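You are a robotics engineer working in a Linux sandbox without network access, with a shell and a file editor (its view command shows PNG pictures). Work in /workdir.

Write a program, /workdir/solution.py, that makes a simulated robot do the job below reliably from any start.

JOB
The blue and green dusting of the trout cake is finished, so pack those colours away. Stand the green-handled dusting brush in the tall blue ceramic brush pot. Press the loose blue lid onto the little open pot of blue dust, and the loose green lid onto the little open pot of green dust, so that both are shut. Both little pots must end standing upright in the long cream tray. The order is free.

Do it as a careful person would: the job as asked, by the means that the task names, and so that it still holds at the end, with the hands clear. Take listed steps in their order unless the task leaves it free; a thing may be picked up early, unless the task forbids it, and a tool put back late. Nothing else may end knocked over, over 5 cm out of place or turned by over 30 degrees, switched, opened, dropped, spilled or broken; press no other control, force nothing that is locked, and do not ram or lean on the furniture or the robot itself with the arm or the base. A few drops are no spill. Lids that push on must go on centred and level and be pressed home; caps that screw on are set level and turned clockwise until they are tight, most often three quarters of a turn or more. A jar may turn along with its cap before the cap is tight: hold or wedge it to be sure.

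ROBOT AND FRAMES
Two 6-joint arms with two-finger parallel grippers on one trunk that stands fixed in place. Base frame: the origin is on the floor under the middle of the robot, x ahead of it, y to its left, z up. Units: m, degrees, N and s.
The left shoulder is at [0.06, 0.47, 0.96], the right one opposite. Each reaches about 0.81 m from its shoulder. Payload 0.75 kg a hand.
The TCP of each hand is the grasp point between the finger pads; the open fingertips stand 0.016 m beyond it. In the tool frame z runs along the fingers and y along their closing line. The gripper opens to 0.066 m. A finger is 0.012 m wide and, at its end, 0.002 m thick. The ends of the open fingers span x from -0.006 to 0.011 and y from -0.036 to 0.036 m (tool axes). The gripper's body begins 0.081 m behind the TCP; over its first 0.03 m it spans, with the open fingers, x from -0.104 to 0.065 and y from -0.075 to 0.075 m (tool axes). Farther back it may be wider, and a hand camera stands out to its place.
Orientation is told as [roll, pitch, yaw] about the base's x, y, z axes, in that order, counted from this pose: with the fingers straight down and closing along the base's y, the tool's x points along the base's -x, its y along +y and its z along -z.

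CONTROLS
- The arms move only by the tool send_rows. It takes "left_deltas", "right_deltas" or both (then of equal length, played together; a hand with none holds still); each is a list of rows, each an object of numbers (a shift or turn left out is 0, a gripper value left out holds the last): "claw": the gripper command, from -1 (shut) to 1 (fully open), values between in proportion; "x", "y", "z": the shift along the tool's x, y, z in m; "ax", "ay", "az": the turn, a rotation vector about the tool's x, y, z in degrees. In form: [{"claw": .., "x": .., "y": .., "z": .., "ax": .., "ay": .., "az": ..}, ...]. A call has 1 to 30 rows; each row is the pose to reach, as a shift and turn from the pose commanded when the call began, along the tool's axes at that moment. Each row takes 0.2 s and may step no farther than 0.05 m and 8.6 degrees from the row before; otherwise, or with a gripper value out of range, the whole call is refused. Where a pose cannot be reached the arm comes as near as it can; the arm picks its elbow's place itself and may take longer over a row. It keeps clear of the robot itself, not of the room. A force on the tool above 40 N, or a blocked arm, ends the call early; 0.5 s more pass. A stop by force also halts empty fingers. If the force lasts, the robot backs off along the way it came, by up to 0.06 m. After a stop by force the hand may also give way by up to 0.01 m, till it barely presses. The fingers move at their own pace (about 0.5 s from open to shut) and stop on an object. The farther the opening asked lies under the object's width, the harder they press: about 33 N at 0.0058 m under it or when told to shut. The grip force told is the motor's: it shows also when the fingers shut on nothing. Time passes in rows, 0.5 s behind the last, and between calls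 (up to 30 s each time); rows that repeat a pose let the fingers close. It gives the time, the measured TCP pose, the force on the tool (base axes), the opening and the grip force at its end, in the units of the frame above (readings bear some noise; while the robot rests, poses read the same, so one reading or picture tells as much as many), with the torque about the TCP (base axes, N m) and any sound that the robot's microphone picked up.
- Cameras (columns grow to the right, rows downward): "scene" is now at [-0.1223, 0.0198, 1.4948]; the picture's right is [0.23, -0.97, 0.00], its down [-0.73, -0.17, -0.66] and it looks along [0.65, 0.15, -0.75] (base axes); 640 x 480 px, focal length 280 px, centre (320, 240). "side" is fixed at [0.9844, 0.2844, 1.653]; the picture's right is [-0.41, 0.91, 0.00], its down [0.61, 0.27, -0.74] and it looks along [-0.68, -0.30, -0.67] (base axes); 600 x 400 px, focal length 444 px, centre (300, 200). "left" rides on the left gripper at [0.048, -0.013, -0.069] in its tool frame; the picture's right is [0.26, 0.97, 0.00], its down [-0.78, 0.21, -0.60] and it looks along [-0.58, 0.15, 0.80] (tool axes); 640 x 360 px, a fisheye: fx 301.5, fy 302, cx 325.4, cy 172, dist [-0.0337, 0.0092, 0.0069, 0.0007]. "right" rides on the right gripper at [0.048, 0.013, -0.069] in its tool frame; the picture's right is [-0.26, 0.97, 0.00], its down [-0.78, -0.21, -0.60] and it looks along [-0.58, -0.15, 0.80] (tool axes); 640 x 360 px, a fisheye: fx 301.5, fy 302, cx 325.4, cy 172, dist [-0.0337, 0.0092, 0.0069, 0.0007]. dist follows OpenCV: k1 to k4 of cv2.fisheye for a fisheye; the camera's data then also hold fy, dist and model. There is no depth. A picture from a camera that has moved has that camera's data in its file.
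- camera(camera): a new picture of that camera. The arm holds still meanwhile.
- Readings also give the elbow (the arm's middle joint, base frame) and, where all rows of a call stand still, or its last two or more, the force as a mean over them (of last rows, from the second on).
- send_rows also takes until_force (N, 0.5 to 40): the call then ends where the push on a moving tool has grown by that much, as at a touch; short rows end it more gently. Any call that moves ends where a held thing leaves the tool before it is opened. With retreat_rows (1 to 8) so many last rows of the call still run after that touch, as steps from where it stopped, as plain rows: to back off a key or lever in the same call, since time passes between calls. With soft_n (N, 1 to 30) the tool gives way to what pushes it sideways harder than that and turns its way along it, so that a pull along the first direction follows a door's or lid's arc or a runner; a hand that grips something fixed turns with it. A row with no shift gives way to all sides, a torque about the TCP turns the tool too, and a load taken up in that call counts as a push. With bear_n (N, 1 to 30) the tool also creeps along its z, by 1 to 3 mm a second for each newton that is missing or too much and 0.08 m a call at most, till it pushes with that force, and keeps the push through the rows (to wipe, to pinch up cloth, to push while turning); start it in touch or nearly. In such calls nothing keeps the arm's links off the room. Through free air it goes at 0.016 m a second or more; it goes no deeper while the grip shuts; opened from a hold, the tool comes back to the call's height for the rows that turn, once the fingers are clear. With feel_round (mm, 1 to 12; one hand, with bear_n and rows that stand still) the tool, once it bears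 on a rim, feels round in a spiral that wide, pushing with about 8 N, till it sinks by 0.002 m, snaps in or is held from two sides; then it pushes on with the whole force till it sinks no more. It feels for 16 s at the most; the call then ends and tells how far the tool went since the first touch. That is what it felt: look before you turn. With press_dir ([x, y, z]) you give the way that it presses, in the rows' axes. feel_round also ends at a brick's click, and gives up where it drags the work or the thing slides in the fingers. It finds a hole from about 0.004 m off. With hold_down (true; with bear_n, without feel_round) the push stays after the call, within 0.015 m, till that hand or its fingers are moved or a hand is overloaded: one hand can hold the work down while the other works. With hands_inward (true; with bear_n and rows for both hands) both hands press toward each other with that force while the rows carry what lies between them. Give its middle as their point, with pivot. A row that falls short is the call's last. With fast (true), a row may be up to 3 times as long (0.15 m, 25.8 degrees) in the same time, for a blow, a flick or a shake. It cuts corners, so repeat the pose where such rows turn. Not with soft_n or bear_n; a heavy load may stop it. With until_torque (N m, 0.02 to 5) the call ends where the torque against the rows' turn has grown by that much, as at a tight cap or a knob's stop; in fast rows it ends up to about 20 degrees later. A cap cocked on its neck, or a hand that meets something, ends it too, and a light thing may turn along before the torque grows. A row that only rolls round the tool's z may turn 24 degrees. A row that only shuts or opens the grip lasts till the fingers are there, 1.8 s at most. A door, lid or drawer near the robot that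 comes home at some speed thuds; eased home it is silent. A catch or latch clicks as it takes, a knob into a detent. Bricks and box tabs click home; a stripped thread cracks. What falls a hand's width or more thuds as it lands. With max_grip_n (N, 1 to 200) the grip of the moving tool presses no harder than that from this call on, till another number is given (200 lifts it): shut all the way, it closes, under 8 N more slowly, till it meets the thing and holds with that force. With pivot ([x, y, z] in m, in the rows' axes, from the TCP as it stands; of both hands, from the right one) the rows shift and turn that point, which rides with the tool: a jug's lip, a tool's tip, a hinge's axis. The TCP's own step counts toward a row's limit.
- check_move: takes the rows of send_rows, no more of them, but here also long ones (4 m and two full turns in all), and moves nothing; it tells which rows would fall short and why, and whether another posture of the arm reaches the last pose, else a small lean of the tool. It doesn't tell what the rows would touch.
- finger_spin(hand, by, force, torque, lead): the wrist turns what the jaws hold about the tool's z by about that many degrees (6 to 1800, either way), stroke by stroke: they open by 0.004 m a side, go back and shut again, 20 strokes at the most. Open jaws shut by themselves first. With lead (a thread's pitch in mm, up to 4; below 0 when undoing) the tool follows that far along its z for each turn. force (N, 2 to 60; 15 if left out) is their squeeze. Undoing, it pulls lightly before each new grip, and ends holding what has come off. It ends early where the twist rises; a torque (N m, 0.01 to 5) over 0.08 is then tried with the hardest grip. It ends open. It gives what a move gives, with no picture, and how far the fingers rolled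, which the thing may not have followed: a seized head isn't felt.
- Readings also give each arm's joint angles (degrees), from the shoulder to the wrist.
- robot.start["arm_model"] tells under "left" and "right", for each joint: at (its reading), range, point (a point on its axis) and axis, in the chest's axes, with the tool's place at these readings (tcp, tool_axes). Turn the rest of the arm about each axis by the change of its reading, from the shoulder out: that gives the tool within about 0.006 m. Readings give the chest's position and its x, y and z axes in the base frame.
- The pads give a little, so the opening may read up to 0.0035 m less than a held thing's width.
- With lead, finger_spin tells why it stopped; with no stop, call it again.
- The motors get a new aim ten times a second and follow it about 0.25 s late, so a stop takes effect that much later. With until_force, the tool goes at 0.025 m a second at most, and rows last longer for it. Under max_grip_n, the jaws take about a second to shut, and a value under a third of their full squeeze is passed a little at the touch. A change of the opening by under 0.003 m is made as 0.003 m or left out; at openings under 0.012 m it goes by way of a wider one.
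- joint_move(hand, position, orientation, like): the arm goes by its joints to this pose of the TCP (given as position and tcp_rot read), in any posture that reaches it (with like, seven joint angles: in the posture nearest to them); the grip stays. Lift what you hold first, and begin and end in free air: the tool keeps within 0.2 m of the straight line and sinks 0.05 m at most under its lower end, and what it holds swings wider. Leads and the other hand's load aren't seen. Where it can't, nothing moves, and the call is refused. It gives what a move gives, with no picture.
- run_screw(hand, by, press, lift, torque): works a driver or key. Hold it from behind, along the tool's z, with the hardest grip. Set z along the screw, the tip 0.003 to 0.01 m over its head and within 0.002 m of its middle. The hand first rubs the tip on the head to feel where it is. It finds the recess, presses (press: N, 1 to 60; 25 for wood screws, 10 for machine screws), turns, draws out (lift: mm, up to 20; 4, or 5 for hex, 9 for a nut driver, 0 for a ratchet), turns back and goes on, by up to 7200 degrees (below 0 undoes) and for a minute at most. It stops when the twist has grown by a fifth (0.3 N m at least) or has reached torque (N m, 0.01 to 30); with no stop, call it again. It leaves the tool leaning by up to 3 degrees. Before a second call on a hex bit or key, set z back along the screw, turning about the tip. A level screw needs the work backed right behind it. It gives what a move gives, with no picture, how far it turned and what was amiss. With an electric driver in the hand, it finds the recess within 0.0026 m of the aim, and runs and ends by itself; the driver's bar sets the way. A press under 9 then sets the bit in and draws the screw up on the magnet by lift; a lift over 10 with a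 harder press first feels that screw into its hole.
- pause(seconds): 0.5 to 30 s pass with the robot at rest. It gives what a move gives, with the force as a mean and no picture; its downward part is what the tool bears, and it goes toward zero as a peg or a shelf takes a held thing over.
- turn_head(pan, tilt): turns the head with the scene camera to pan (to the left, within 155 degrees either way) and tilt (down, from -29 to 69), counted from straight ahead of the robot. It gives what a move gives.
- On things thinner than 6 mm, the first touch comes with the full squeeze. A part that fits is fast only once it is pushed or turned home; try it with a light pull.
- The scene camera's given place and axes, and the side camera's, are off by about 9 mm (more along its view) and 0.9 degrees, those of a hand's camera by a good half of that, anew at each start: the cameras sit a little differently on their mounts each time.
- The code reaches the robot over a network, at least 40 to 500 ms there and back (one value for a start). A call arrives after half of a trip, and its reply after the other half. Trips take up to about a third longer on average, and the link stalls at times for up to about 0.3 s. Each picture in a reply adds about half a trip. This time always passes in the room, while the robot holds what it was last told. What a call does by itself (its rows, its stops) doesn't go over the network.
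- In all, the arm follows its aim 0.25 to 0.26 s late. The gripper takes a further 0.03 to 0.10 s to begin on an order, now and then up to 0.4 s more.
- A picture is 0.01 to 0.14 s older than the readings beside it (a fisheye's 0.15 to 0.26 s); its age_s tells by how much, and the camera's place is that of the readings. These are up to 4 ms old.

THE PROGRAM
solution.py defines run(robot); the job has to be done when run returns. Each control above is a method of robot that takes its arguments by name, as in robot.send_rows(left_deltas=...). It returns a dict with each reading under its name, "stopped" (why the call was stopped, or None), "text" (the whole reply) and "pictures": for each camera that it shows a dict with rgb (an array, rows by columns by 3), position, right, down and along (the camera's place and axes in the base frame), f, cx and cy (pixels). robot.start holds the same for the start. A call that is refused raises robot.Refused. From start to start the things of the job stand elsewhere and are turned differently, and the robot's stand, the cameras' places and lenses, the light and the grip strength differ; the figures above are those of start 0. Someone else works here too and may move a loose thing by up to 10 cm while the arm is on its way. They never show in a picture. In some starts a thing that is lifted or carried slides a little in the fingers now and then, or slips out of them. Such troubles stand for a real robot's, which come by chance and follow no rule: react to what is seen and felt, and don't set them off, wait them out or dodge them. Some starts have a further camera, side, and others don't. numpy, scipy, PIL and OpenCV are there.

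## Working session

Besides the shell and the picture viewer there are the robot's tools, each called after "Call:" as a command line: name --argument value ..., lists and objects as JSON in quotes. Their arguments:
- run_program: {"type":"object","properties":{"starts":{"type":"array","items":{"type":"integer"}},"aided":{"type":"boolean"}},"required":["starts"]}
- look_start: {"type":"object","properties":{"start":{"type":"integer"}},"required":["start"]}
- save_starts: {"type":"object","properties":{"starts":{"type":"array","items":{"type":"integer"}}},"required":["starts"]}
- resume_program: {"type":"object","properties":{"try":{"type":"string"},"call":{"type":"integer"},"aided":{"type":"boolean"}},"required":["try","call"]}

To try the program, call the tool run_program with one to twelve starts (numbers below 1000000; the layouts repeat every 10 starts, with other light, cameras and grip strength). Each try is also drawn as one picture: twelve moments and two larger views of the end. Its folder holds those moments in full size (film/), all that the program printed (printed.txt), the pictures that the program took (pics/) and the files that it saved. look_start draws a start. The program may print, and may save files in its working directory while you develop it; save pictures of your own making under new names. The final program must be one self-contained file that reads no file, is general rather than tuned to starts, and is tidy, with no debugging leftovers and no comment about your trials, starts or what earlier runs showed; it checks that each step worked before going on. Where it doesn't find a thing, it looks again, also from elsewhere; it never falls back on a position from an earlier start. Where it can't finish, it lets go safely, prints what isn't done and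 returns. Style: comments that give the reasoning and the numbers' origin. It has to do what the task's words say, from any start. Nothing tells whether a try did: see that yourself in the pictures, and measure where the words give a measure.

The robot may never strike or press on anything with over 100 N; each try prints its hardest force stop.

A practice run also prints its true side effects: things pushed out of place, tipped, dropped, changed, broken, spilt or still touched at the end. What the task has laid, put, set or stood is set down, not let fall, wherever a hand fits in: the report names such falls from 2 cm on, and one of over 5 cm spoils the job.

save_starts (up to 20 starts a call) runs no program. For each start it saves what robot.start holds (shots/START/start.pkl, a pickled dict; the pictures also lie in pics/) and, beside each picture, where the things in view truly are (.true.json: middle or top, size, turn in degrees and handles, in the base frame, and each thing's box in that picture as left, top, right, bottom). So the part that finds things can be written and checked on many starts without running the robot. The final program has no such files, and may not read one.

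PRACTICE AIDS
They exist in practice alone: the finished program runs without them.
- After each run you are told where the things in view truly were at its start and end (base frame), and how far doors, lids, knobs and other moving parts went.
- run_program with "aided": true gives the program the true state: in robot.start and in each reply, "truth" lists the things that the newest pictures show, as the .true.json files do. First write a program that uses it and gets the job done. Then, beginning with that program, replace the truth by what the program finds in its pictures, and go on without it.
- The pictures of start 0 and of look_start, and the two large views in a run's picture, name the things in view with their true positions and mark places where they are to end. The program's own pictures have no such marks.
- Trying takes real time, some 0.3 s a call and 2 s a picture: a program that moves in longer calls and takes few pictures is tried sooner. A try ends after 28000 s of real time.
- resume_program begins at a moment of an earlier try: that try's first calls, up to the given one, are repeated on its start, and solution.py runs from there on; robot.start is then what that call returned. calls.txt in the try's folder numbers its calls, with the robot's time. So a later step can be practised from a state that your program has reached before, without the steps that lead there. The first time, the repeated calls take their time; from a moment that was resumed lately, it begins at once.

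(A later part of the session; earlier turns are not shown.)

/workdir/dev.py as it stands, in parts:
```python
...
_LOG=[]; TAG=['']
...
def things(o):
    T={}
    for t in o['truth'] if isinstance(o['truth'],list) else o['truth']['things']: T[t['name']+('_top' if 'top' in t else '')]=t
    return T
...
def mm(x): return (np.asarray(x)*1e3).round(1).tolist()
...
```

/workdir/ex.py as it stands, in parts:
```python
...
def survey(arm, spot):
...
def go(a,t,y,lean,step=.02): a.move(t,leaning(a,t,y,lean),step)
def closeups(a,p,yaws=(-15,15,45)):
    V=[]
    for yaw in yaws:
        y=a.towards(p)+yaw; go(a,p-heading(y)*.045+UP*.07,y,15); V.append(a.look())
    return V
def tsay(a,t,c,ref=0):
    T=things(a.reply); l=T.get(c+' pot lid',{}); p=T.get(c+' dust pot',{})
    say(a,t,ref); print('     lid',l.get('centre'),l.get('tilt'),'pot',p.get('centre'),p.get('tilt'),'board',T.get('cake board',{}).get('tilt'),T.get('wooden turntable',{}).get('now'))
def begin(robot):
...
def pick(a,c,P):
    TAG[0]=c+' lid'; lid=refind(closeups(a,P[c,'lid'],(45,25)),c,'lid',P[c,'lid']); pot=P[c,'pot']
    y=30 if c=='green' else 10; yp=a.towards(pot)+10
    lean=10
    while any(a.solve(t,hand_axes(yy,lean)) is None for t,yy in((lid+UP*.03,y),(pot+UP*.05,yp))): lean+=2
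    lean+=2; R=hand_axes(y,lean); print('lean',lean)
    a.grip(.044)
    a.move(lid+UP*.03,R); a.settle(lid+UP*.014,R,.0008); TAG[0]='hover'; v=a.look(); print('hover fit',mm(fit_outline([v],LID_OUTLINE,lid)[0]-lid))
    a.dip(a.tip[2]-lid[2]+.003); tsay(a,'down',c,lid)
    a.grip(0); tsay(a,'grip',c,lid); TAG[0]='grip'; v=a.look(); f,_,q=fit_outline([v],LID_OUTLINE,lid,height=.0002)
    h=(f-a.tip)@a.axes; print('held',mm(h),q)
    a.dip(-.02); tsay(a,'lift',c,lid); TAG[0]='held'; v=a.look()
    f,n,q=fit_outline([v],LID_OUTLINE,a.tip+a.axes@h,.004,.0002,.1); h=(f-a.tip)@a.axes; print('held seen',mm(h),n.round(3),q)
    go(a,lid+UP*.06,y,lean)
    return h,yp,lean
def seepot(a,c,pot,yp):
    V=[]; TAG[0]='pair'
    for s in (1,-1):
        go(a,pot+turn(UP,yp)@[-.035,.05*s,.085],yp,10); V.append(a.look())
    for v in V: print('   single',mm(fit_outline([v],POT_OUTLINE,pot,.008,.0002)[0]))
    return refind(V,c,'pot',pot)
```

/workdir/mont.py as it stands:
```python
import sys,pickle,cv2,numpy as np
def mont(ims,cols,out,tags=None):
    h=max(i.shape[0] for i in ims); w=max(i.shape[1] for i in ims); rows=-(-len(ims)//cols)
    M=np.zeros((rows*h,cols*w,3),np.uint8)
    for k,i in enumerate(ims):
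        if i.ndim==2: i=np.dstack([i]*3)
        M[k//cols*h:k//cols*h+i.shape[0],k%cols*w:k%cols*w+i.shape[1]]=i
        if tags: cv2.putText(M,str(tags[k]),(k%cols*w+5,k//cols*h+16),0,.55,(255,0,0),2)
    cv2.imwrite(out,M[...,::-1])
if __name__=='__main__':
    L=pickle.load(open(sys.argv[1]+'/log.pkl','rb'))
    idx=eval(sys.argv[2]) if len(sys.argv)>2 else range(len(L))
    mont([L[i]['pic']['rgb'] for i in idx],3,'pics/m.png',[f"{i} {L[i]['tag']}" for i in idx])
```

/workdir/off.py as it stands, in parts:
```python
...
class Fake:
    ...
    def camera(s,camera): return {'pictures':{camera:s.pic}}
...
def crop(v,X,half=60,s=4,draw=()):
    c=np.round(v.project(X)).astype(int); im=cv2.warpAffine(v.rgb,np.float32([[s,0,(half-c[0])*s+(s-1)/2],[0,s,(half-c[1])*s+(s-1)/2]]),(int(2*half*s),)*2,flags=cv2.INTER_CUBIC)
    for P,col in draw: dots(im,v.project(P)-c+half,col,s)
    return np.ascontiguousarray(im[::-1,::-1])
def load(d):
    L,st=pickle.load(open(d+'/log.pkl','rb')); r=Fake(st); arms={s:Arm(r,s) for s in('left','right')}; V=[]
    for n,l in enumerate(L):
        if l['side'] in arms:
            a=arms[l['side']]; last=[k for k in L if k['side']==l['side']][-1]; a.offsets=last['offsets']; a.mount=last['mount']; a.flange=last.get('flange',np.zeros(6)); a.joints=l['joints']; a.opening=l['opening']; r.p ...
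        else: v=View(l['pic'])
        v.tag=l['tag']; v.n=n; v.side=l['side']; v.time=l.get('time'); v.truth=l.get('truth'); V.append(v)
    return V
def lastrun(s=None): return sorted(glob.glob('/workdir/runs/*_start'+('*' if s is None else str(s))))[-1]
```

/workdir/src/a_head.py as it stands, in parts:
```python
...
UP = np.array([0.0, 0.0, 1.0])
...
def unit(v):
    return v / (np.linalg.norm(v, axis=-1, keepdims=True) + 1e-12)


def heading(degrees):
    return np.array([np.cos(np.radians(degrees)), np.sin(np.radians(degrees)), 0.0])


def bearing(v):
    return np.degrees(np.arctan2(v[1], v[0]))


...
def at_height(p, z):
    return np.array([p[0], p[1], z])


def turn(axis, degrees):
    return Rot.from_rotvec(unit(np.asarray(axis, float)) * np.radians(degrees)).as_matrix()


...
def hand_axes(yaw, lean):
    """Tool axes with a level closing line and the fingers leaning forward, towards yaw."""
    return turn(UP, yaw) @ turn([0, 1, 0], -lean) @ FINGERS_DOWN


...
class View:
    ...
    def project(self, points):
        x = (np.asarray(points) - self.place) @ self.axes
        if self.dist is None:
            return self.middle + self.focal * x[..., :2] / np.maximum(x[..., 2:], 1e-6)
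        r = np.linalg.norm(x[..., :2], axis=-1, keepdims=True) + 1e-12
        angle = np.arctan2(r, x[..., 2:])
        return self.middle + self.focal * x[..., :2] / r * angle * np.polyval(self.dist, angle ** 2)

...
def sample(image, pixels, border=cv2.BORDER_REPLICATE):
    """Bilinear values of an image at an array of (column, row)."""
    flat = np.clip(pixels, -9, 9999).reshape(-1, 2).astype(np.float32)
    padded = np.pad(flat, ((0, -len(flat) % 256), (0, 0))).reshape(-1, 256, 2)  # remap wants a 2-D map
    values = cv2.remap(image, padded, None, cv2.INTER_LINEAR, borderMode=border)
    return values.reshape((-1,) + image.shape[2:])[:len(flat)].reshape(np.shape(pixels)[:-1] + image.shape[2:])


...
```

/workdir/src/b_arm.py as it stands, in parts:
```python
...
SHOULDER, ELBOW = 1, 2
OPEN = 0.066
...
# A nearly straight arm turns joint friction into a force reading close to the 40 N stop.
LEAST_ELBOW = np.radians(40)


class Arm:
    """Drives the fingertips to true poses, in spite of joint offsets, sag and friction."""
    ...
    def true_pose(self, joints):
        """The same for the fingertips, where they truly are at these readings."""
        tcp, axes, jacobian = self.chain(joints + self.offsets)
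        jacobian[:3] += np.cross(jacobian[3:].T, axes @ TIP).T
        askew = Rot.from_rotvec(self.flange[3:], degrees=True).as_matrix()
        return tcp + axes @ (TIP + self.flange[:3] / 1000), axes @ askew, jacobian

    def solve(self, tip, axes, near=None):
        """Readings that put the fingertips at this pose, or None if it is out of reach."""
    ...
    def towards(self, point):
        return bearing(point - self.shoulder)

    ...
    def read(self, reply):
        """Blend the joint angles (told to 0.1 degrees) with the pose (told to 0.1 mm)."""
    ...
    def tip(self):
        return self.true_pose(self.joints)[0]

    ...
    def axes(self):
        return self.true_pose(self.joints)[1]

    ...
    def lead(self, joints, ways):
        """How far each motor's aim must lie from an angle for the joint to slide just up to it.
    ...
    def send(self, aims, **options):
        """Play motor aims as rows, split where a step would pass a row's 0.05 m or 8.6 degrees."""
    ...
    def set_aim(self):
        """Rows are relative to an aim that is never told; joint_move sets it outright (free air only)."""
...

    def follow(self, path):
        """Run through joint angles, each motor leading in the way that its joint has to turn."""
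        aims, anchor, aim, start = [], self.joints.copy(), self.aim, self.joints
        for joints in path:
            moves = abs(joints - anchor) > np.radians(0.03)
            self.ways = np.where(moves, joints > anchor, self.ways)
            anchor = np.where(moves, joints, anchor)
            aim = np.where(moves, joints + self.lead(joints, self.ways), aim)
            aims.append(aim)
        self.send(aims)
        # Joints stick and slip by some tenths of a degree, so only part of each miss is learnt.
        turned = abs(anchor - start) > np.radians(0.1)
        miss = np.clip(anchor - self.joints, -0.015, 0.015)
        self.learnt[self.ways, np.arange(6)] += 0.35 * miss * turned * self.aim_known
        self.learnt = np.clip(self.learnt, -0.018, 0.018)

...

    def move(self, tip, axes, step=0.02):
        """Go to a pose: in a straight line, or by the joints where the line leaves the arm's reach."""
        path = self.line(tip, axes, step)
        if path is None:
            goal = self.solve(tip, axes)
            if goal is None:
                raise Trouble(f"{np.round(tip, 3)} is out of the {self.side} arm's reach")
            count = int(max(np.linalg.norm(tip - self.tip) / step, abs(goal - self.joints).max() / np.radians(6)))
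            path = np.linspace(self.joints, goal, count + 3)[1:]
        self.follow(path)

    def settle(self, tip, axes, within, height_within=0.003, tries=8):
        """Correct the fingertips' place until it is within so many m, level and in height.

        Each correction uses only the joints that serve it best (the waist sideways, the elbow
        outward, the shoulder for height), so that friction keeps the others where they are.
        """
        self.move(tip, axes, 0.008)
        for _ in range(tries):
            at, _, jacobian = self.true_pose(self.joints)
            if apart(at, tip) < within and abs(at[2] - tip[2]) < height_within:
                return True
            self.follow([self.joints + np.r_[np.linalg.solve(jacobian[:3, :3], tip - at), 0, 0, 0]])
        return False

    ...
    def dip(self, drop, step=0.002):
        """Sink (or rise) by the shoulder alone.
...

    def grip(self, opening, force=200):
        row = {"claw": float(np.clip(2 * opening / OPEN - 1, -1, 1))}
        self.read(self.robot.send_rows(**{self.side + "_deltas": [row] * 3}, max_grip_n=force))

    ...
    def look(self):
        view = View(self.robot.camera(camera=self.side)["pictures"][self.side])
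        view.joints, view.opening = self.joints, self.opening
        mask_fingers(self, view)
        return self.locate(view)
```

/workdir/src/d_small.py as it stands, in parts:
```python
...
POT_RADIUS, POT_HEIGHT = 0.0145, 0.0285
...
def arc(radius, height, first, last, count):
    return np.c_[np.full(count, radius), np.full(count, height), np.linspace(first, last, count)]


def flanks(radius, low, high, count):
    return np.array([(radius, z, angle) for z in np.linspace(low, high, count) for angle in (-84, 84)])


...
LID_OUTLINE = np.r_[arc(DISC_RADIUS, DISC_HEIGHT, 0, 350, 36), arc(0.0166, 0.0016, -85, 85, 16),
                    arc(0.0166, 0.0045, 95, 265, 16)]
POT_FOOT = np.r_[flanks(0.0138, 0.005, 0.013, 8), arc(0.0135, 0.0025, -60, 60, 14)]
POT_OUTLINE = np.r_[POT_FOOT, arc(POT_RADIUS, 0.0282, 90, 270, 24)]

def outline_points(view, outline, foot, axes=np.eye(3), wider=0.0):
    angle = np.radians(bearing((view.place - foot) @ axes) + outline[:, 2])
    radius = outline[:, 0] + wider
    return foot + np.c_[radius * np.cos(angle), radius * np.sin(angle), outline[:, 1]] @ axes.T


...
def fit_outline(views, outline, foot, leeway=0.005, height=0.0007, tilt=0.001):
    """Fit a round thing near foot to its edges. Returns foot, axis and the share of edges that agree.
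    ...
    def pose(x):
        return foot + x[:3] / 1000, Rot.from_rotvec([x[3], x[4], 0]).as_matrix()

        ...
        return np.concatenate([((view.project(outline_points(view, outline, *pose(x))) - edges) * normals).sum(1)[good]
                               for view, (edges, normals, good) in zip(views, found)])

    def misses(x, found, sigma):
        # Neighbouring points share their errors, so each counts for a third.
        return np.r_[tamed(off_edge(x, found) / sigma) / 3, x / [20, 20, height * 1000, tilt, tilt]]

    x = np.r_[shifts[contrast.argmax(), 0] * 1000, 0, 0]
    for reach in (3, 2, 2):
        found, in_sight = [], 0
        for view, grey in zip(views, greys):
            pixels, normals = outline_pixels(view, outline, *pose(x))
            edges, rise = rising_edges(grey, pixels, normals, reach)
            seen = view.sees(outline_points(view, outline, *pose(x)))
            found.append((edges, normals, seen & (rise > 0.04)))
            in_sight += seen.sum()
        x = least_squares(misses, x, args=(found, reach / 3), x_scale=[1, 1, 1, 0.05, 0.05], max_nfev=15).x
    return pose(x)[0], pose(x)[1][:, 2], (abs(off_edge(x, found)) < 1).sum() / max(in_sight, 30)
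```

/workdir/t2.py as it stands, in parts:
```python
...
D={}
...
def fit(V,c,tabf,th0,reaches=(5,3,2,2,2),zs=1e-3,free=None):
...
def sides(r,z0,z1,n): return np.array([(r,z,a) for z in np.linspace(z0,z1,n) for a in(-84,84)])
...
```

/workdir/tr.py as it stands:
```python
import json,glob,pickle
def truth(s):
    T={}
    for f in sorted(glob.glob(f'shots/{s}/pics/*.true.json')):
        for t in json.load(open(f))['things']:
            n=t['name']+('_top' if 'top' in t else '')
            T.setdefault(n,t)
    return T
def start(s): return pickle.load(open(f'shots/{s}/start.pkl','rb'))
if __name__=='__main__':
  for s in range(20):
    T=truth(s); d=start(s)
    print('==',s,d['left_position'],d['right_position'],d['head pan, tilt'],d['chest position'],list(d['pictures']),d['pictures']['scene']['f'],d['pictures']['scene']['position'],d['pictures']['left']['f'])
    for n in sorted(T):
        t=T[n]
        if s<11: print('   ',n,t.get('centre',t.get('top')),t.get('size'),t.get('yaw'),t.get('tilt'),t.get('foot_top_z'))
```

```bash
cd /workdir && python3 - <<'E'
s=open('src/b_arm.py').read()
i=s.index("    def settle("); j=s.index("    def grip(")
s=s[:i]+'''    def hover(self, tip, axes, height, step=0.02):
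        """Wait over a pose, tilted by 3 degrees, ready to descend to it.

        Small corrections stick and slip by millimetres. From here every joint has some way
        to slide, and one steady descent ends within half a millimetre.
        """
        tilt = turn(np.cross(axes[:, 1], UP) - axes[:, 1], 3.2)
        self.move(tip + UP * height, tilt @ axes, step)

    def descend(self, tip, axes, beyond=0.0):
        """The arm is soft (about 1 N a mm), so an aim some mm beyond a surface makes a light touch."""
        self.move(tip - UP * beyond, axes, 0.005, learn=not beyond)

    def push(self, joints, newtons):
        """Push straight down from these joint angles: each motor takes just its share of the load."""
        slack = (self.lead(joints, 0) + self.lead(joints, 1)) / 2
        slack[SHOULDER] = self.lead(joints, 1)[SHOULDER]
        aim = joints + slack - self.true_pose(joints)[2][2] * newtons / STIFFNESS
        self.send(list(np.linspace(self.aim, aim, 6)[1:]) + [aim] * 2)

'''+s[j:]
s=s.replace("def follow(self, path):","def follow(self, path, learn):").replace("* turned * self.aim_known","* turned * (learn and self.aim_known)")
s=s.replace("def move(self, tip, axes, step=0.02):","def move(self, tip, axes, step=0.02, learn=True):").replace("self.follow(path)","self.follow(path, learn)")
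s=s.replace("LEAST_ELBOW = np.radians(40)\n","LEAST_ELBOW = np.radians(40)\nSTIFFNESS = np.array([200, 265, 280, 50, 55, 50])  # N m a radian, from how far each motor yields\n")
open('src/b_arm.py','w').write(s)
s=open('ex.py').read()
s=s.replace("a.move(lid+UP*.03,R); a.settle(lid+UP*.014,R,.0008);","a.hover(lid,R,.025);")
s=s.replace("a.dip(a.tip[2]-lid[2]+.003)","a.descend(lid,R,.002)").replace("a.dip(-.02); tsay(a,'lift'","a.move(lid+UP*.025,R,.006); tsay(a,'lift'")
open('ex.py','w').write(s)
E
cat > e6.py <<'E'
def run(robot):
  a,V,top,P=begin(robot)
  for c in ('green','blue'):
    a.grip(OPEN)
    h,yp,lean=pick(a,c,P); R=hand_axes(yp,lean); B=turn(UP,yp)
    pot=seepot(a,c,P[c,'pot'],yp)
    for off in ([2,0],[-2,0],[0,2],[0,-2],[1,0],[-1,0],[0,0]):
        d=B@[off[0],off[1],0]/1e3
        a.hover(pot-R@h+d,R,.045)
        TAG[0]='over'; v=a.look(); p,_,q=fit_outline([v],POT_FOOT,pot,.004,.0002); dp=(p-pot)@B; pot=at_height(p,pot[2]); t=pot-R@h
        a.descend(t+d+UP*.0255,R,.003); T=things(a.reply); print('== off',off,'fit',mm(dp),round(q,2),'got',mm((a.tip-t)@B),'true',mm((np.array(T[c+' pot lid']['centre'])-T[c+' dust pot']['centre'])@B),T[c+' pot lid']['tilt'],T['wooden turntable']['now'] if 'wooden turntable' in T else '')
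    q=a.joints.copy(); TAG[0]='on'; a.look()
    for f in (8,14,20,26,31):
        a.push(q,f); tsay(a,f'press {f}',c,t)
    TAG[0]='pressed'; a.look(); a.push(q,3); tsay(a,'ease',c,t)
    a.move(t+UP*.045,R,.005); tsay(a,'pull',c,t); TAG[0]='pulled'; a.look()
    a.descend(t+UP*.024,R,.003); a.grip(.046); go(a,t+UP*.08,yp,lean); TAG[0]='after'; closeups(a,pot,(10,))
E
./mk "ex.py e6.py"
```

```text
740 solution.py
```

Call:
run_program --starts '[13]' --aided true

```text
start 13: the program crashed; ended at 109 s after 71 calls; force stops 0; side effects: pot green/cap is still touched; picture: runs/014_start13/film.png
truly, at the start (base frame, m): dusting brush middle [0.391, 0.134, 0.904], turned 2.0 degrees; brush pot middle [0.392, -0.004, 0.95], turned 89.0 degrees; blue dust pot middle [0.633, 0.158, 0.959], turned 56.0 degrees; pot tray top [0.563, 0.104, 0.9], turned -74.0 degrees; green dust pot middle [0.597, 0.245, 0.959], turned 30.0 degrees; pink dust pot middle [0.41, -0.279, 0.912], turned 109.0 degrees; green pot lid middle [0.547, 0.278, 0.948], turned 89.0 degrees; work sheet middle [0.49, -0.256, 0.897], its own corners [[0.644, -0.449, 0.898], [0.625, -0.049, 0.898], [0.336, -0.063, 0.897], [0.355, -0.462, 0.897]], 100% lying open; pot tray middle [0.563, 0.104, 0.904], turned -74.0 degrees; mixing dish middle [0.545, -0.242, 0.905], turned 89.0 degrees; blue pot lid middle [0.655, 0.206, 0.948], turned 89.0 degrees; pink pot lid middle [0.457, -0.155, 0.9], turned 89.0 degrees; trout cake middle [0.635, 0.393, 0.985], turned 114.0 degrees
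truly, at the end (base frame, m): dusting brush middle [0.391, 0.134, 0.904], turned 2.0 degrees; brush pot middle [0.392, -0.004, 0.95], turned 89.0 degrees; blue dust pot middle [0.653, 0.161, 0.959], turned 60.0 degrees; pot tray top [0.563, 0.104, 0.9], turned -74.0 degrees; green dust pot middle [0.613, 0.246, 0.96], turned 32.0 degrees; green pot lid middle [0.613, 0.246, 0.973], turned 43.0 degrees; blue pot lid middle [0.673, 0.211, 0.948], turned 93.0 degrees; cake board middle [0.649, 0.399, 0.939], turned 118.0 degrees; pot tray middle [0.563, 0.104, 0.904], turned -74.0 degrees; wooden turntable middle [0.6, 0.417, 0.924], turned to 4.7 degrees (shut 0.0, open 360.0); trout cake middle [0.637, 0.396, 0.985], turned 118.0 degrees; pink dust pot middle [0.41, -0.279, 0.912], turned 109.0 degrees; flat brush middle [0.474, -0.105, 0.901], turned -85.0 degrees; work sheet middle [0.49, -0.256, 0.897], its own corners [[0.644, -0.449, 0.898], [0.625, -0.049, 0.898], [0.336, -0.063, 0.897], [0.355, -0.462, 0.897]], 100% lying open; mixing dish middle [0.545, -0.242, 0.905], turned 89.0 degrees; pink pot lid middle [0.457, -0.155, 0.9], turned 89.0 degrees
truly, parts that move: wooden turntable turns from 0 (shut) to 360 (open) degrees: -0 at the start, -0 to 5 on the way, 4.7 at the end
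-0.014  0.012  1.   ] 0.5
   single [608.5, 255.1, 949.6]
   single [608.8, 256.1, 949.6]
green pot [608.4, 255.3, 950.0] 0.74
== off [2, 0] fit [0.4, -0.1, -0.0] 0.8 got [2.1, 0.9, 28.1] true [2.2, -0.6, 17.0] 0 2.3
== off [-2, 0] fit [-0.3, 0.1, -0.0] 0.73 got [0.0, -0.3, 27.8] true [-1.8, -1.4, 17.0] 1 3.0
== off [0, 2] fit [3.1, 1.1, -0.0] 0.87 got [1.6, 3.0, 28.2] true [1.6, 2.4, 17.0] 0 3.2
== off [0, -2] fit [2.2, -0.1, -0.0] 0.87 got [0.7, -2.4, 28.2] true [1.6, -2.7, 17.0] 0 3.6
== off [1, 0] fit [-0.9, 0.4, -0.0] 0.83 got [1.8, -1.8, 28.0] true [0.4, -2.0, 17.0] 0 4.2
== off [-1, 0] fit [-0.0, 0.7, -0.0] 0.87 got [1.3, 0.3, 25.6] true [0.0, 0.0, 15.0] 0 4.4
== off [0, 0] fit [3.2, 0.6, -0.0] 0.77 got [2.3, 1.4, 28.5] true [2.9, 0.6, 17.0] 0 5.0
press 8 t 96.8 [2.7, 0.7, 28.0] D [0.0, 0.2, 0.8, -0.1, -0.1, -0.0] F [-20.0, 9.0, 2.0] w 0.0324 32.7
     lid [0.615, 0.246, 0.976] 1 pot [0.612, 0.246, 0.959] 0 board 0 4.9
press 14 t 99.1 [0.7, 0.6, 26.1] D [-0.0, 1.2, 0.4, 0.1, 0.5, -0.3] F [19.0, -8.0, 23.0] w 0.0324 33.0
     lid [0.612, 0.246, 0.975] 8 pot [0.61, 0.246, 0.959] 0 board 0 4.2
press 20 t 101.3 [-0.7, 0.6, 25.5] D [-0.1, 2.2, 0.5, 0.1, 0.9, -0.2] F [20.0, -9.0, 29.0] w 0.0324 32.7
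     lid [0.611, 0.246, 0.975] 9 pot [0.608, 0.246, 0.959] 0 board 0 3.7
press 26 t 103.6 [-2.7, 0.7, 24.6] D [-0.1, 3.0, 0.8, 0.1, 0.8, -0.1] F [-10.0, 3.0, 21.0] w 0.0324 33.0
     lid [0.609, 0.246, 0.974] 11 pot [0.606, 0.246, 0.959] 0 board 0 3.1
press 31 t 105.8 [-5.4, 0.8, 19.5] D [-0.2, 3.2, 1.2, 0.0, 0.4, -0.1] F [-16.0, 5.0, 21.0] w 0.032 32.5 heard: snap
     lid [0.606, 0.246, 0.972] 0 pot [0.606, 0.246, 0.959] 0 board 0 2.6
ease t 108.5 [0.6, 0.9, 20.5] D [-0.1, -0.7, -0.4, 0.1, -0.3, -0.1] F [-1.0, 1.0, 3.0] w 0.032 32.8
     lid [0.613, 0.246, 0.973] 1 pot [0.613, 0.246, 0.96] 1 board 0 4.7
Traceback (most recent call last):
  File "solution.py", line 739, in run
    try: _run(robot)
         ~~~~^^^^^^^
  File "solution.py", line 713, in run
    a.move(t+UP*.045,R,.005); tsay(a,'pull',c,t); TAG[0]='pulled'; a.look()
    ~~~~~~^^^^^^^^^^^^^^^^^^
  File "solution.py", line 321, in move
    raise Trouble(f"{np.round(tip, 3)} is out of the {self.side} arm's reach")
<run_path>.Trouble: [0.616 0.257 0.996] is out of the left arm's reach
```

```bash
cd /workdir && head -n -20 $(ls -d runs/* | tail -1)/printed.txt | tr -d ','
```

```text
top 0.9016349637474663 off [ 0.   -0.18 -0.29 -2.72 -0.43 -0.08] mount [-3.8   2.    4.74  0.6   0.18  0.19]
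green lid [551.6 288.0 949.5] 0.83
lean 18
hover fit [0.1 -0.4 0.1]
down t 51.0 [1.5 -0.6 1.1] D [-0.2 -0.1 0.5 0.3 -0.3 -0.0] F [-3.0 -0.0 9.0] w 0.0439 0.2
     lid [0.549 0.277 0.948] 0 pot [0.6 0.245 0.959] 0 board 0 1.0
grip t 52.6 [2.2 0.3 1.3] D [0.0 -0.0 0.4 0.1 -0.2 0.6] F [6.0 -4.0 12.0] w 0.0324 33.2
     lid [0.55 0.279 0.948] 0 pot [0.603 0.245 0.959] 0 board 0 1.9
held [-0.9 0.0 1.6] 0.3870967741935484
lift t 55.2 [1.1 -0.6 29.3] D [0.3 -2.3 -0.8 -0.2 0.4 0.3] F [-4.0 2.0 -8.0] w 0.0324 33.0
     lid [0.549 0.278 0.976] 1 pot [0.602 0.245 0.959] 0 board 0 1.8
held seen [-0.4 0.0 1.5] [-0.014  0.012  1.   ] 0.5
   single [608.5 255.1 949.6]
   single [608.8 256.1 949.6]
green pot [608.4 255.3 950.0] 0.74
== off [2 0] fit [0.4 -0.1 -0.0] 0.8 got [2.1 0.9 28.1] true [2.2 -0.6 17.0] 0 2.3
== off [-2 0] fit [-0.3 0.1 -0.0] 0.73 got [0.0 -0.3 27.8] true [-1.8 -1.4 17.0] 1 3.0
== off [0 2] fit [3.1 1.1 -0.0] 0.87 got [1.6 3.0 28.2] true [1.6 2.4 17.0] 0 3.2
== off [0 -2] fit [2.2 -0.1 -0.0] 0.87 got [0.7 -2.4 28.2] true [1.6 -2.7 17.0] 0 3.6
== off [1 0] fit [-0.9 0.4 -0.0] 0.83 got [1.8 -1.8 28.0] true [0.4 -2.0 17.0] 0 4.2
== off [-1 0] fit [-0.0 0.7 -0.0] 0.87 got [1.3 0.3 25.6] true [0.0 0.0 15.0] 0 4.4
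== off [0 0] fit [3.2 0.6 -0.0] 0.77 got [2.3 1.4 28.5] true [2.9 0.6 17.0] 0 5.0
press 8 t 96.8 [2.7 0.7 28.0] D [0.0 0.2 0.8 -0.1 -0.1 -0.0] F [-20.0 9.0 2.0] w 0.0324 32.7
     lid [0.615 0.246 0.976] 1 pot [0.612 0.246 0.959] 0 board 0 4.9
press 14 t 99.1 [0.7 0.6 26.1] D [-0.0 1.2 0.4 0.1 0.5 -0.3] F [19.0 -8.0 23.0] w 0.0324 33.0
     lid [0.612 0.246 0.975] 8 pot [0.61 0.246 0.959] 0 board 0 4.2
press 20 t 101.3 [-0.7 0.6 25.5] D [-0.1 2.2 0.5 0.1 0.9 -0.2] F [20.0 -9.0 29.0] w 0.0324 32.7
     lid [0.611 0.246 0.975] 9 pot [0.608 0.246 0.959] 0 board 0 3.7
```

```bash
cd /workdir
cat > t1.py <<'E'
from off import *
V=load(lastrun()); ims=[];tags=[]; pot=np.array([.6084,.2553,.9505])
for v in V:
    if v.tag in('grip','held'):
        f,n,q=fit_outline([v],LID_OUTLINE,v.tip,.004,.0002); ims.append(crop(v,f,75,2.5,[(outline_points(v,LID_OUTLINE,f),(255,0,0))]))
    elif v.tag=='pair':
        f,n,q=fit_outline([v],POT_OUTLINE,pot,.006,.0002); ims.append(crop(v,f+UP*.014,47,4,[(outline_points(v,POT_OUTLINE,f),(255,0,0))]))
    elif v.tag in('over','on','pressed'):
        f,n,q=fit_outline([v],POT_FOOT,at_height(v.tip,pot[2]),.006,.0002); ims.append(crop(v,f+UP*.02,75,2.5,[(outline_points(v,np.r_[POT_OUTLINE,arc(.0145,.0282,-90,90,20)],f),(255,0,0))]))
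    else: continue
    tags.append(f'{v.n} {v.tag} {q:.2f}')
del ims[7:10],tags[7:10]
mont(ims,5,'pics/m.png',tags)
E
python3 t1.py
```

```text
(no output)
```

View /workdir/pics/m.png

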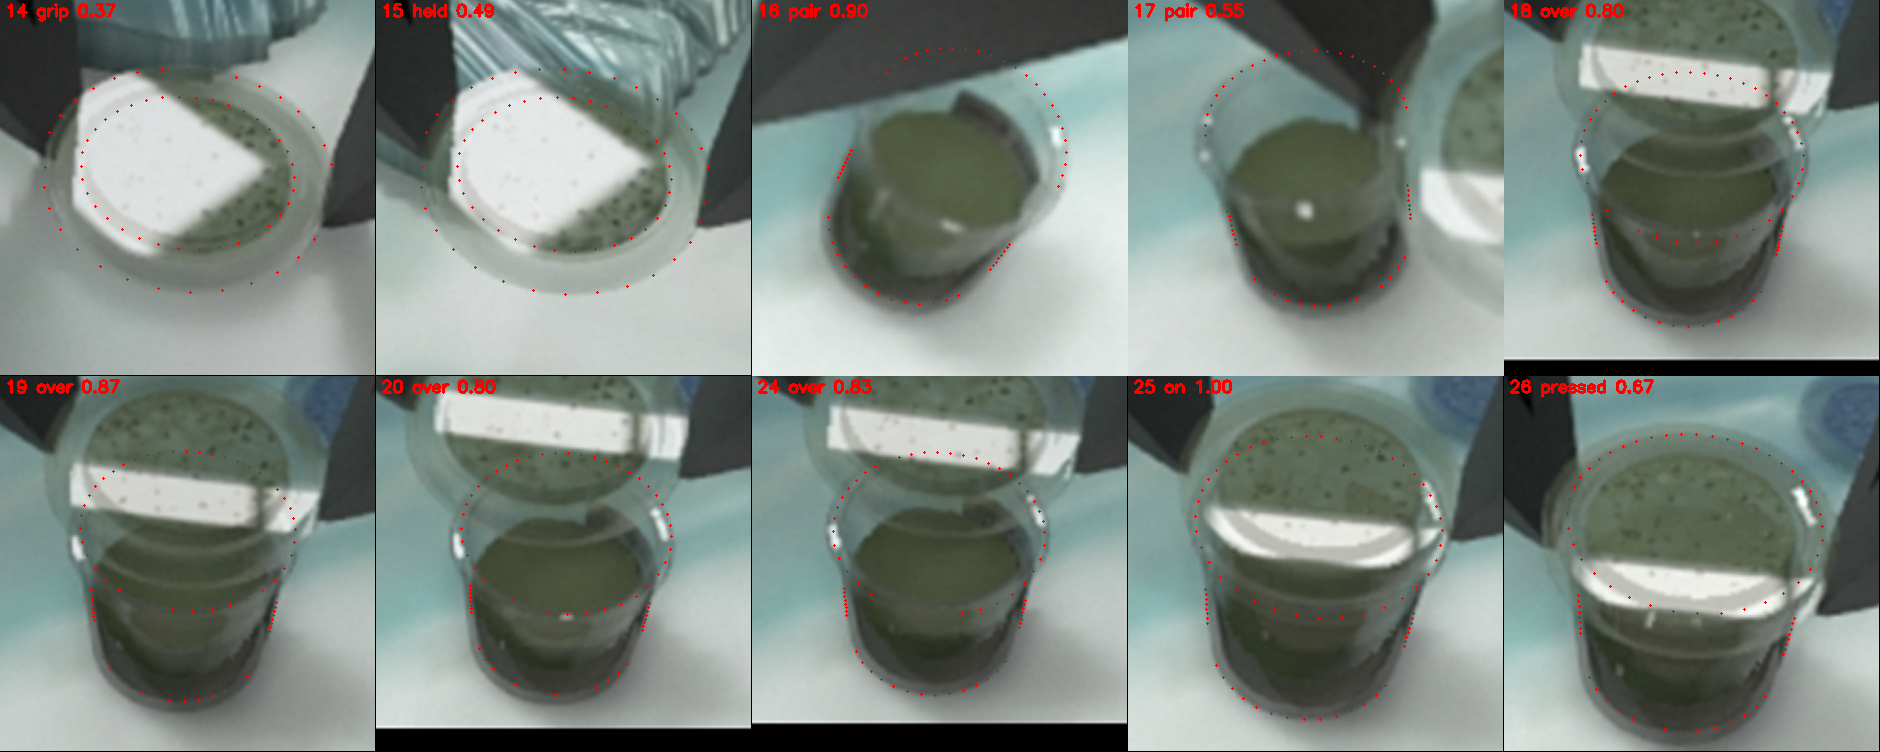

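```bash
cd /workdir && cat > t5.py <<'E'
from t2 import *
ims=[];tags=[]
for (s,n),(p,V) in D.items():
    if 'dust' not in n: continue
    W=[v for v in V if v.tag==n]
    f,_,q=fit_outline(V,POT_OUTLINE,p,.007,.0005)
    for v in W[1:3]:
        A,Z=np.meshgrid(np.sin(np.radians(np.linspace(-1,1,1)))+np.linspace(-.018,.018,181),np.linspace(.056,-.008,321))
        u=heading(bearing(v.place-f)); l=np.cross(UP,u)
        P=f+A[...,None]*l+np.sqrt(np.clip(.014**2-A**2,0,1))[...,None]*u+Z[...,None]*UP
        g=sample(v.log.mean(2),v.project(P)); gx,gy=np.gradient(g); im=np.clip(np.hypot(gx,gy)*2500,0,255).astype(np.uint8); im=np.dstack([im]*3)
        for z in range(0,31,5): im[int((.056-z/1e3)/.0002),:12]=(255,0,0)
        for r in (-14,14): im[-20:,90+r*5]=(255,0,0)
        ims.append(cv2.resize(im,None,fx=1.7,fy=1.7)); tags.append(f'{s} {n[0]} {np.degrees(np.arcsin(unit(v.place-f)[2])):.0f}')
mont(ims,6,'pics/m.png',tags)
E
python3 t5.py
```

```text
(no output)
```

View /workdir/pics/m.png

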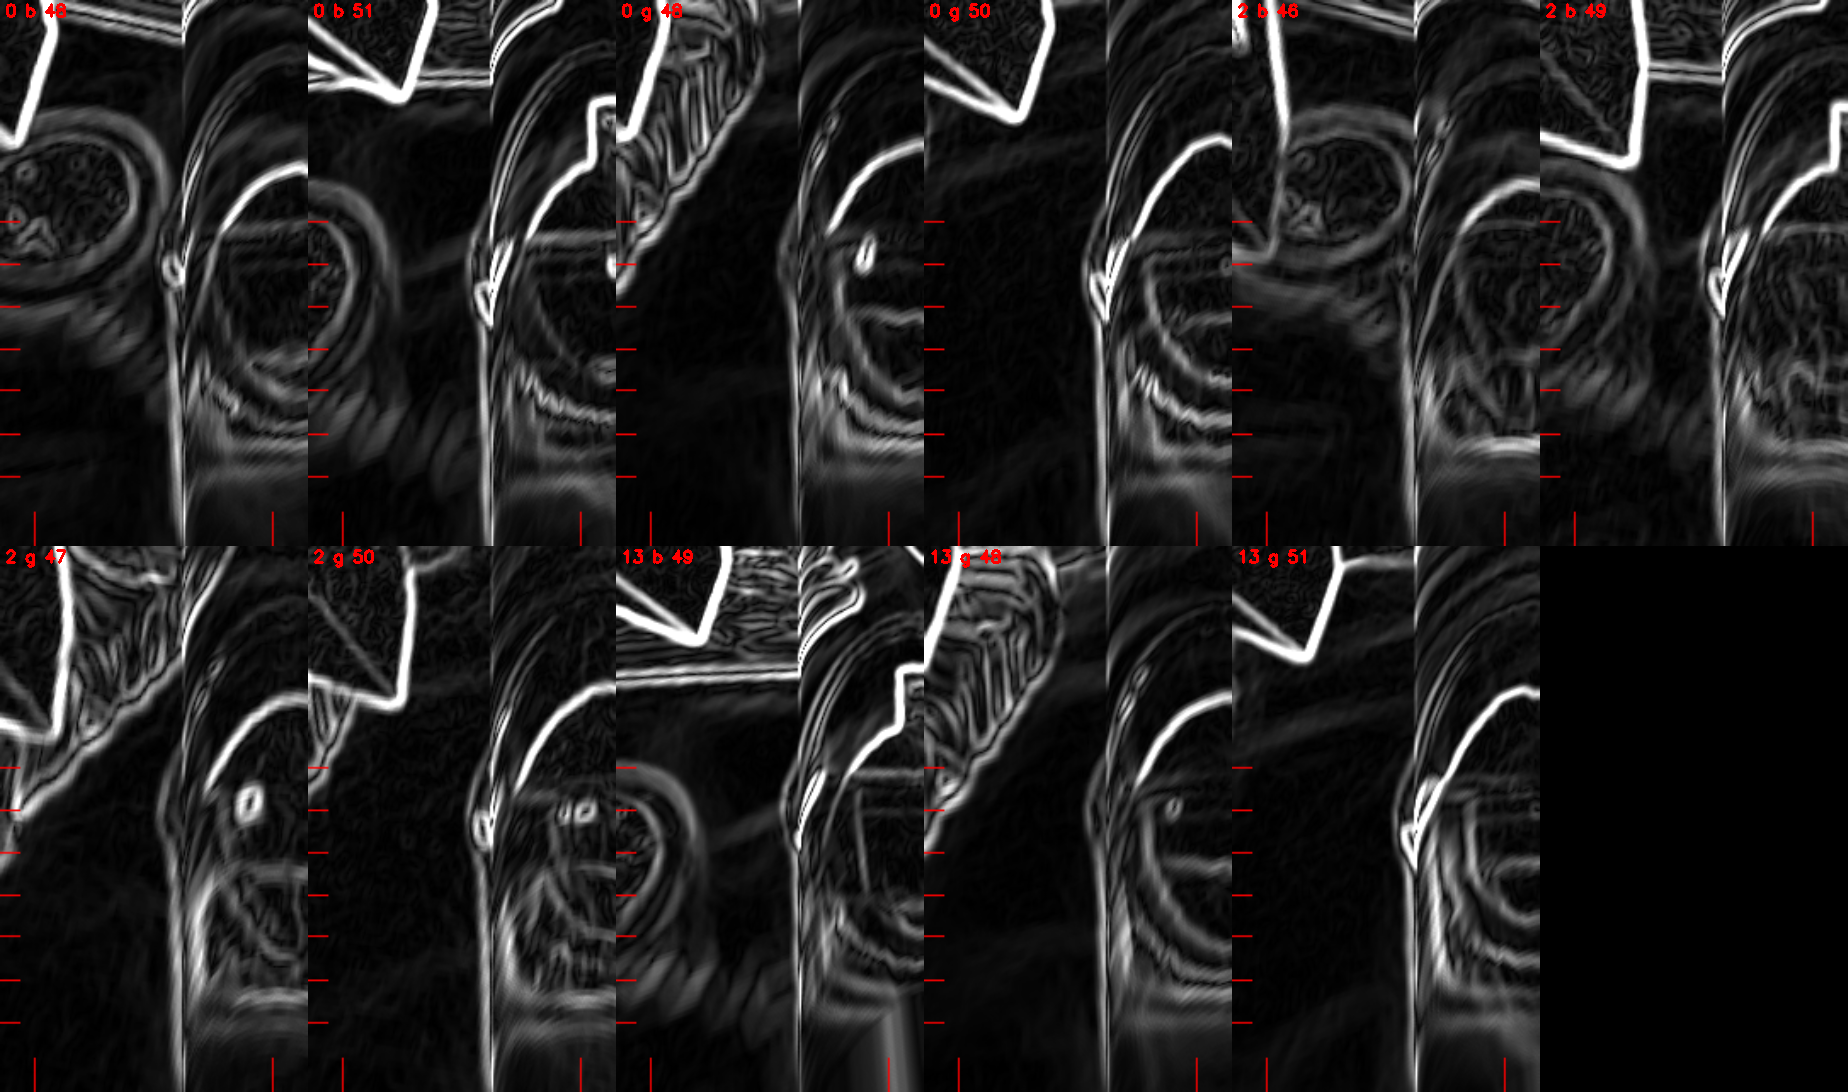

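```bash
cd /workdir && cat > t5.py <<'E'
import t2
from t2 import D,fit,sides
from off import *
A=t2.arc
tab=lambda t:np.r_[sides(t[0],4,18,10),A(14,t[1],-55,55,12),A(12.6,t[2],-45,45,10),A(14.5,t[3],90,270,24),A(12.6,t[4],140,220,10)]
X=[]
for (s,n),(p,V) in D.items():
    if 'dust' not in n: continue
    W=[v for v in V if np.linalg.norm(v.place-p)<.19]
    f,_,q=fit_outline(V,POT_OUTLINE,p,.007,.002)
    x,q=fit(W,f,tab,[13.9,0.3,2.3,28.2,13.4 if 'blue' in n else 15.8],(2,1.5,1.5,1.5),2); print(s,n,len(W),mm:=((f-p)[2]*1e3).round(1),x.round(2),round(q,2)); X.append(x)
print(np.median(X,0))
E
python3 t5.py
```

```text
0 blue dust pot 4 0.8 [-0.5   0.3   1.73 14.08 -0.35  0.54 27.29 11.4 ] 0.67
0 green dust pot 7 2.3 [ 0.19  0.25  3.52 13.97 -0.79 -2.37 24.6  11.33] 0.65
2 blue dust pot 4 0.6 [-0.91  0.16  0.61 13.93  2.69  1.98 27.69 13.7 ] 0.67
2 green dust pot 4 1.7 [-0.51  0.15  2.04 13.76  1.21 -0.4  26.53 13.28] 0.73
13 blue dust pot 4 0.1 [ 0.36 -0.03  2.73 14.07 -2.46 -1.27 25.97 10.92] 0.79
13 green dust pot 8 0.7 [ 0.16  0.2  -0.03 13.89  0.23  1.08 28.26 15.  ] 0.74
[-0.1687  0.182   1.8813 13.9502 -0.0587  0.0698 26.9086 12.3394]
```

```bash
cd /workdir && cat > t5.py <<'E'
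from t2 import D
from off import *
ims=[];tags=[]
RIM=np.r_[flanks(.0139,.004,.018,10),arc(POT_RADIUS,.0282,80,280,30)]
for (s,n),(p,V) in D.items():
    if 'dust' not in n: continue
    f0,_,q=fit_outline(V,POT_OUTLINE,p,.007,.002)
    for v in [v for v in V if v.tag==n][:2]:
        f,_,q=fit_outline([v],RIM,f0,.001,.0001)
        A,Z=np.meshgrid(np.linspace(-.018,.018,181),np.linspace(.058,-.008,331))
        u=heading(bearing(v.place-f)); l=np.cross(UP,u)
        P=f+A[...,None]*l+np.sqrt(np.clip(.014**2-A**2,0,1))[...,None]*u+Z[...,None]*UP
        g=sample(v.log.mean(2),v.project(P)); gx,gy=np.gradient(g); im=np.clip(128+gx*3000,0,255).astype(np.uint8); im=np.dstack([im]*3)
        pr=gx[:,50:131].mean(1); z=Z[:,0]*1e3; k=[i for i in range(1,330) if pr[i]>pr[i-1] and pr[i]>=pr[i+1] and pr[i]>.008 and z[i]<8]; el=np.degrees(np.arcsin(unit(v.place-f)[2]))
        print(s,n[0],round(el),((f-f0)@u*1e3).round(1),[(z[i].round(1).item(),round(pr[i].item()*100,1)) for i in k])
        for z in range(0,31,5): im[int((.058-z/1e3)/.0002),:12]=(255,0,0)
        ims.append(cv2.resize(im,None,fx=1.5,fy=1.5)); tags.append(f'{s} {n[0]} {el:.0f}')
mont(ims,6,'pics/m.png',tags)
E
python3 t5.py
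```

```text
0 b 57 1.6 [(6.4, 2.2), (3.4, 1.1)]
0 b 48 0.4 [(4.4, 4.1), (1.4, 2.6)]
0 g 57 0.4 [(4.4, 2.7), (0.4, 2.3)]
0 g 48 -0.3 [(3.2, 5.2), (0.2, 2.6)]
2 b 56 1.2 [(5.4, 2.8), (2.6, 2.2), (2.0, 2.3)]
2 b 46 0.3 [(4.0, 6.2), (1.2, 2.4)]
2 g 57 -0.4 [(3.4, 2.4), (1.0, 1.8), (0.0, 2.0)]
2 g 47 0.0 [(3.2, 4.8), (0.0, 2.4)]
13 b 42 1.3 [(7.8, 2.3), (4.4, 2.8), (1.8, 2.7)]
13 b 50 1.5 [(6.2, 1.9), (3.4, 1.0)]
13 g 57 0.1 [(4.0, 2.4), (0.0, 2.1)]
13 g 48 -0.3 [(3.2, 3.9), (0.2, 2.6)]
```

```bash
cd /workdir && python3 - <<'E'
s=open('src/d_small.py').read()
i=s.index("POT_FOOT ="); j=s.index("def outline_points")
s=s[:i]+'''POT_OUTLINE = np.r_[flanks(0.0139, 0.004, 0.018, 10), arc(0.014, 0.0002, -55, 55, 14),
                    arc(0.0126, 0.0017, -45, 45, 12), arc(POT_RADIUS, 0.0285, 90, 270, 12)]


'''+s[j:]
s=s.replace("for reach in (3, 2, 2):\n        found, in_sight","for reach in (2, 1.5):\n        found, in_sight").replace("args=(found, reach / 3)","args=(found, reach / 2.5)")
open('src/d_small.py','w').write(s)
s=open('src/b_arm.py').read()
s=s.replace("[200, 265, 280, 50, 55, 50]","[200, 265, 420, 60, 75, 60]")
open('src/b_arm.py','w').write(s)
E
cat > e8.py <<'E'
def run(robot):
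    T=things(robot.start); A={s:Arm(robot,s) for s in('left','right')}
    for a in A.values():
        a.set_aim(); a.move(a.shoulder+[.24,0,.2],hand_axes(0,0),.035)
    robot.turn_head(pan=0,tilt=45); o=robot.camera(camera='scene'); _LOG.append(dict(tag='head',side='scene',pic=o['pictures']['scene'],truth=o['truth'])); T.update(things(o))
    g=np.array(T['green dust pot']['centre']); b=np.array(T['blue dust pot']['centre'])
    a=A['left' if g[1]>0.03 else 'right']
    V,top=survey(a,(g+b)/2)
    for n in ('pot tray','brush pot','dusting brush'):
        p=at_height(T[n]['centre'],top); TAG[0]=n
        for yaw in (-20,25):
            y=a.towards(p)+yaw; lean=-4
            while a.solve(p-hand_axes(y,lean)@[-.075,0,.21],hand_axes(y,lean)) is None and lean<40: lean+=2
            a.move(p-hand_axes(y,lean)@[-.075,0,.21],hand_axes(y,lean),.03); a.look()
E
./mk "ex.py e8.py"; python3 -c "
from tr import *
print(start(0)['arm_model']['left']['range'])"
```

```text
737 solution.py
[[-175.0, 175.0], [-104.0, 70.0], [0.0, 0.0], [2.0, 178.0], [-175.0, 175.0], [-105.0, 126.0], [-175.0, 175.0]]
```

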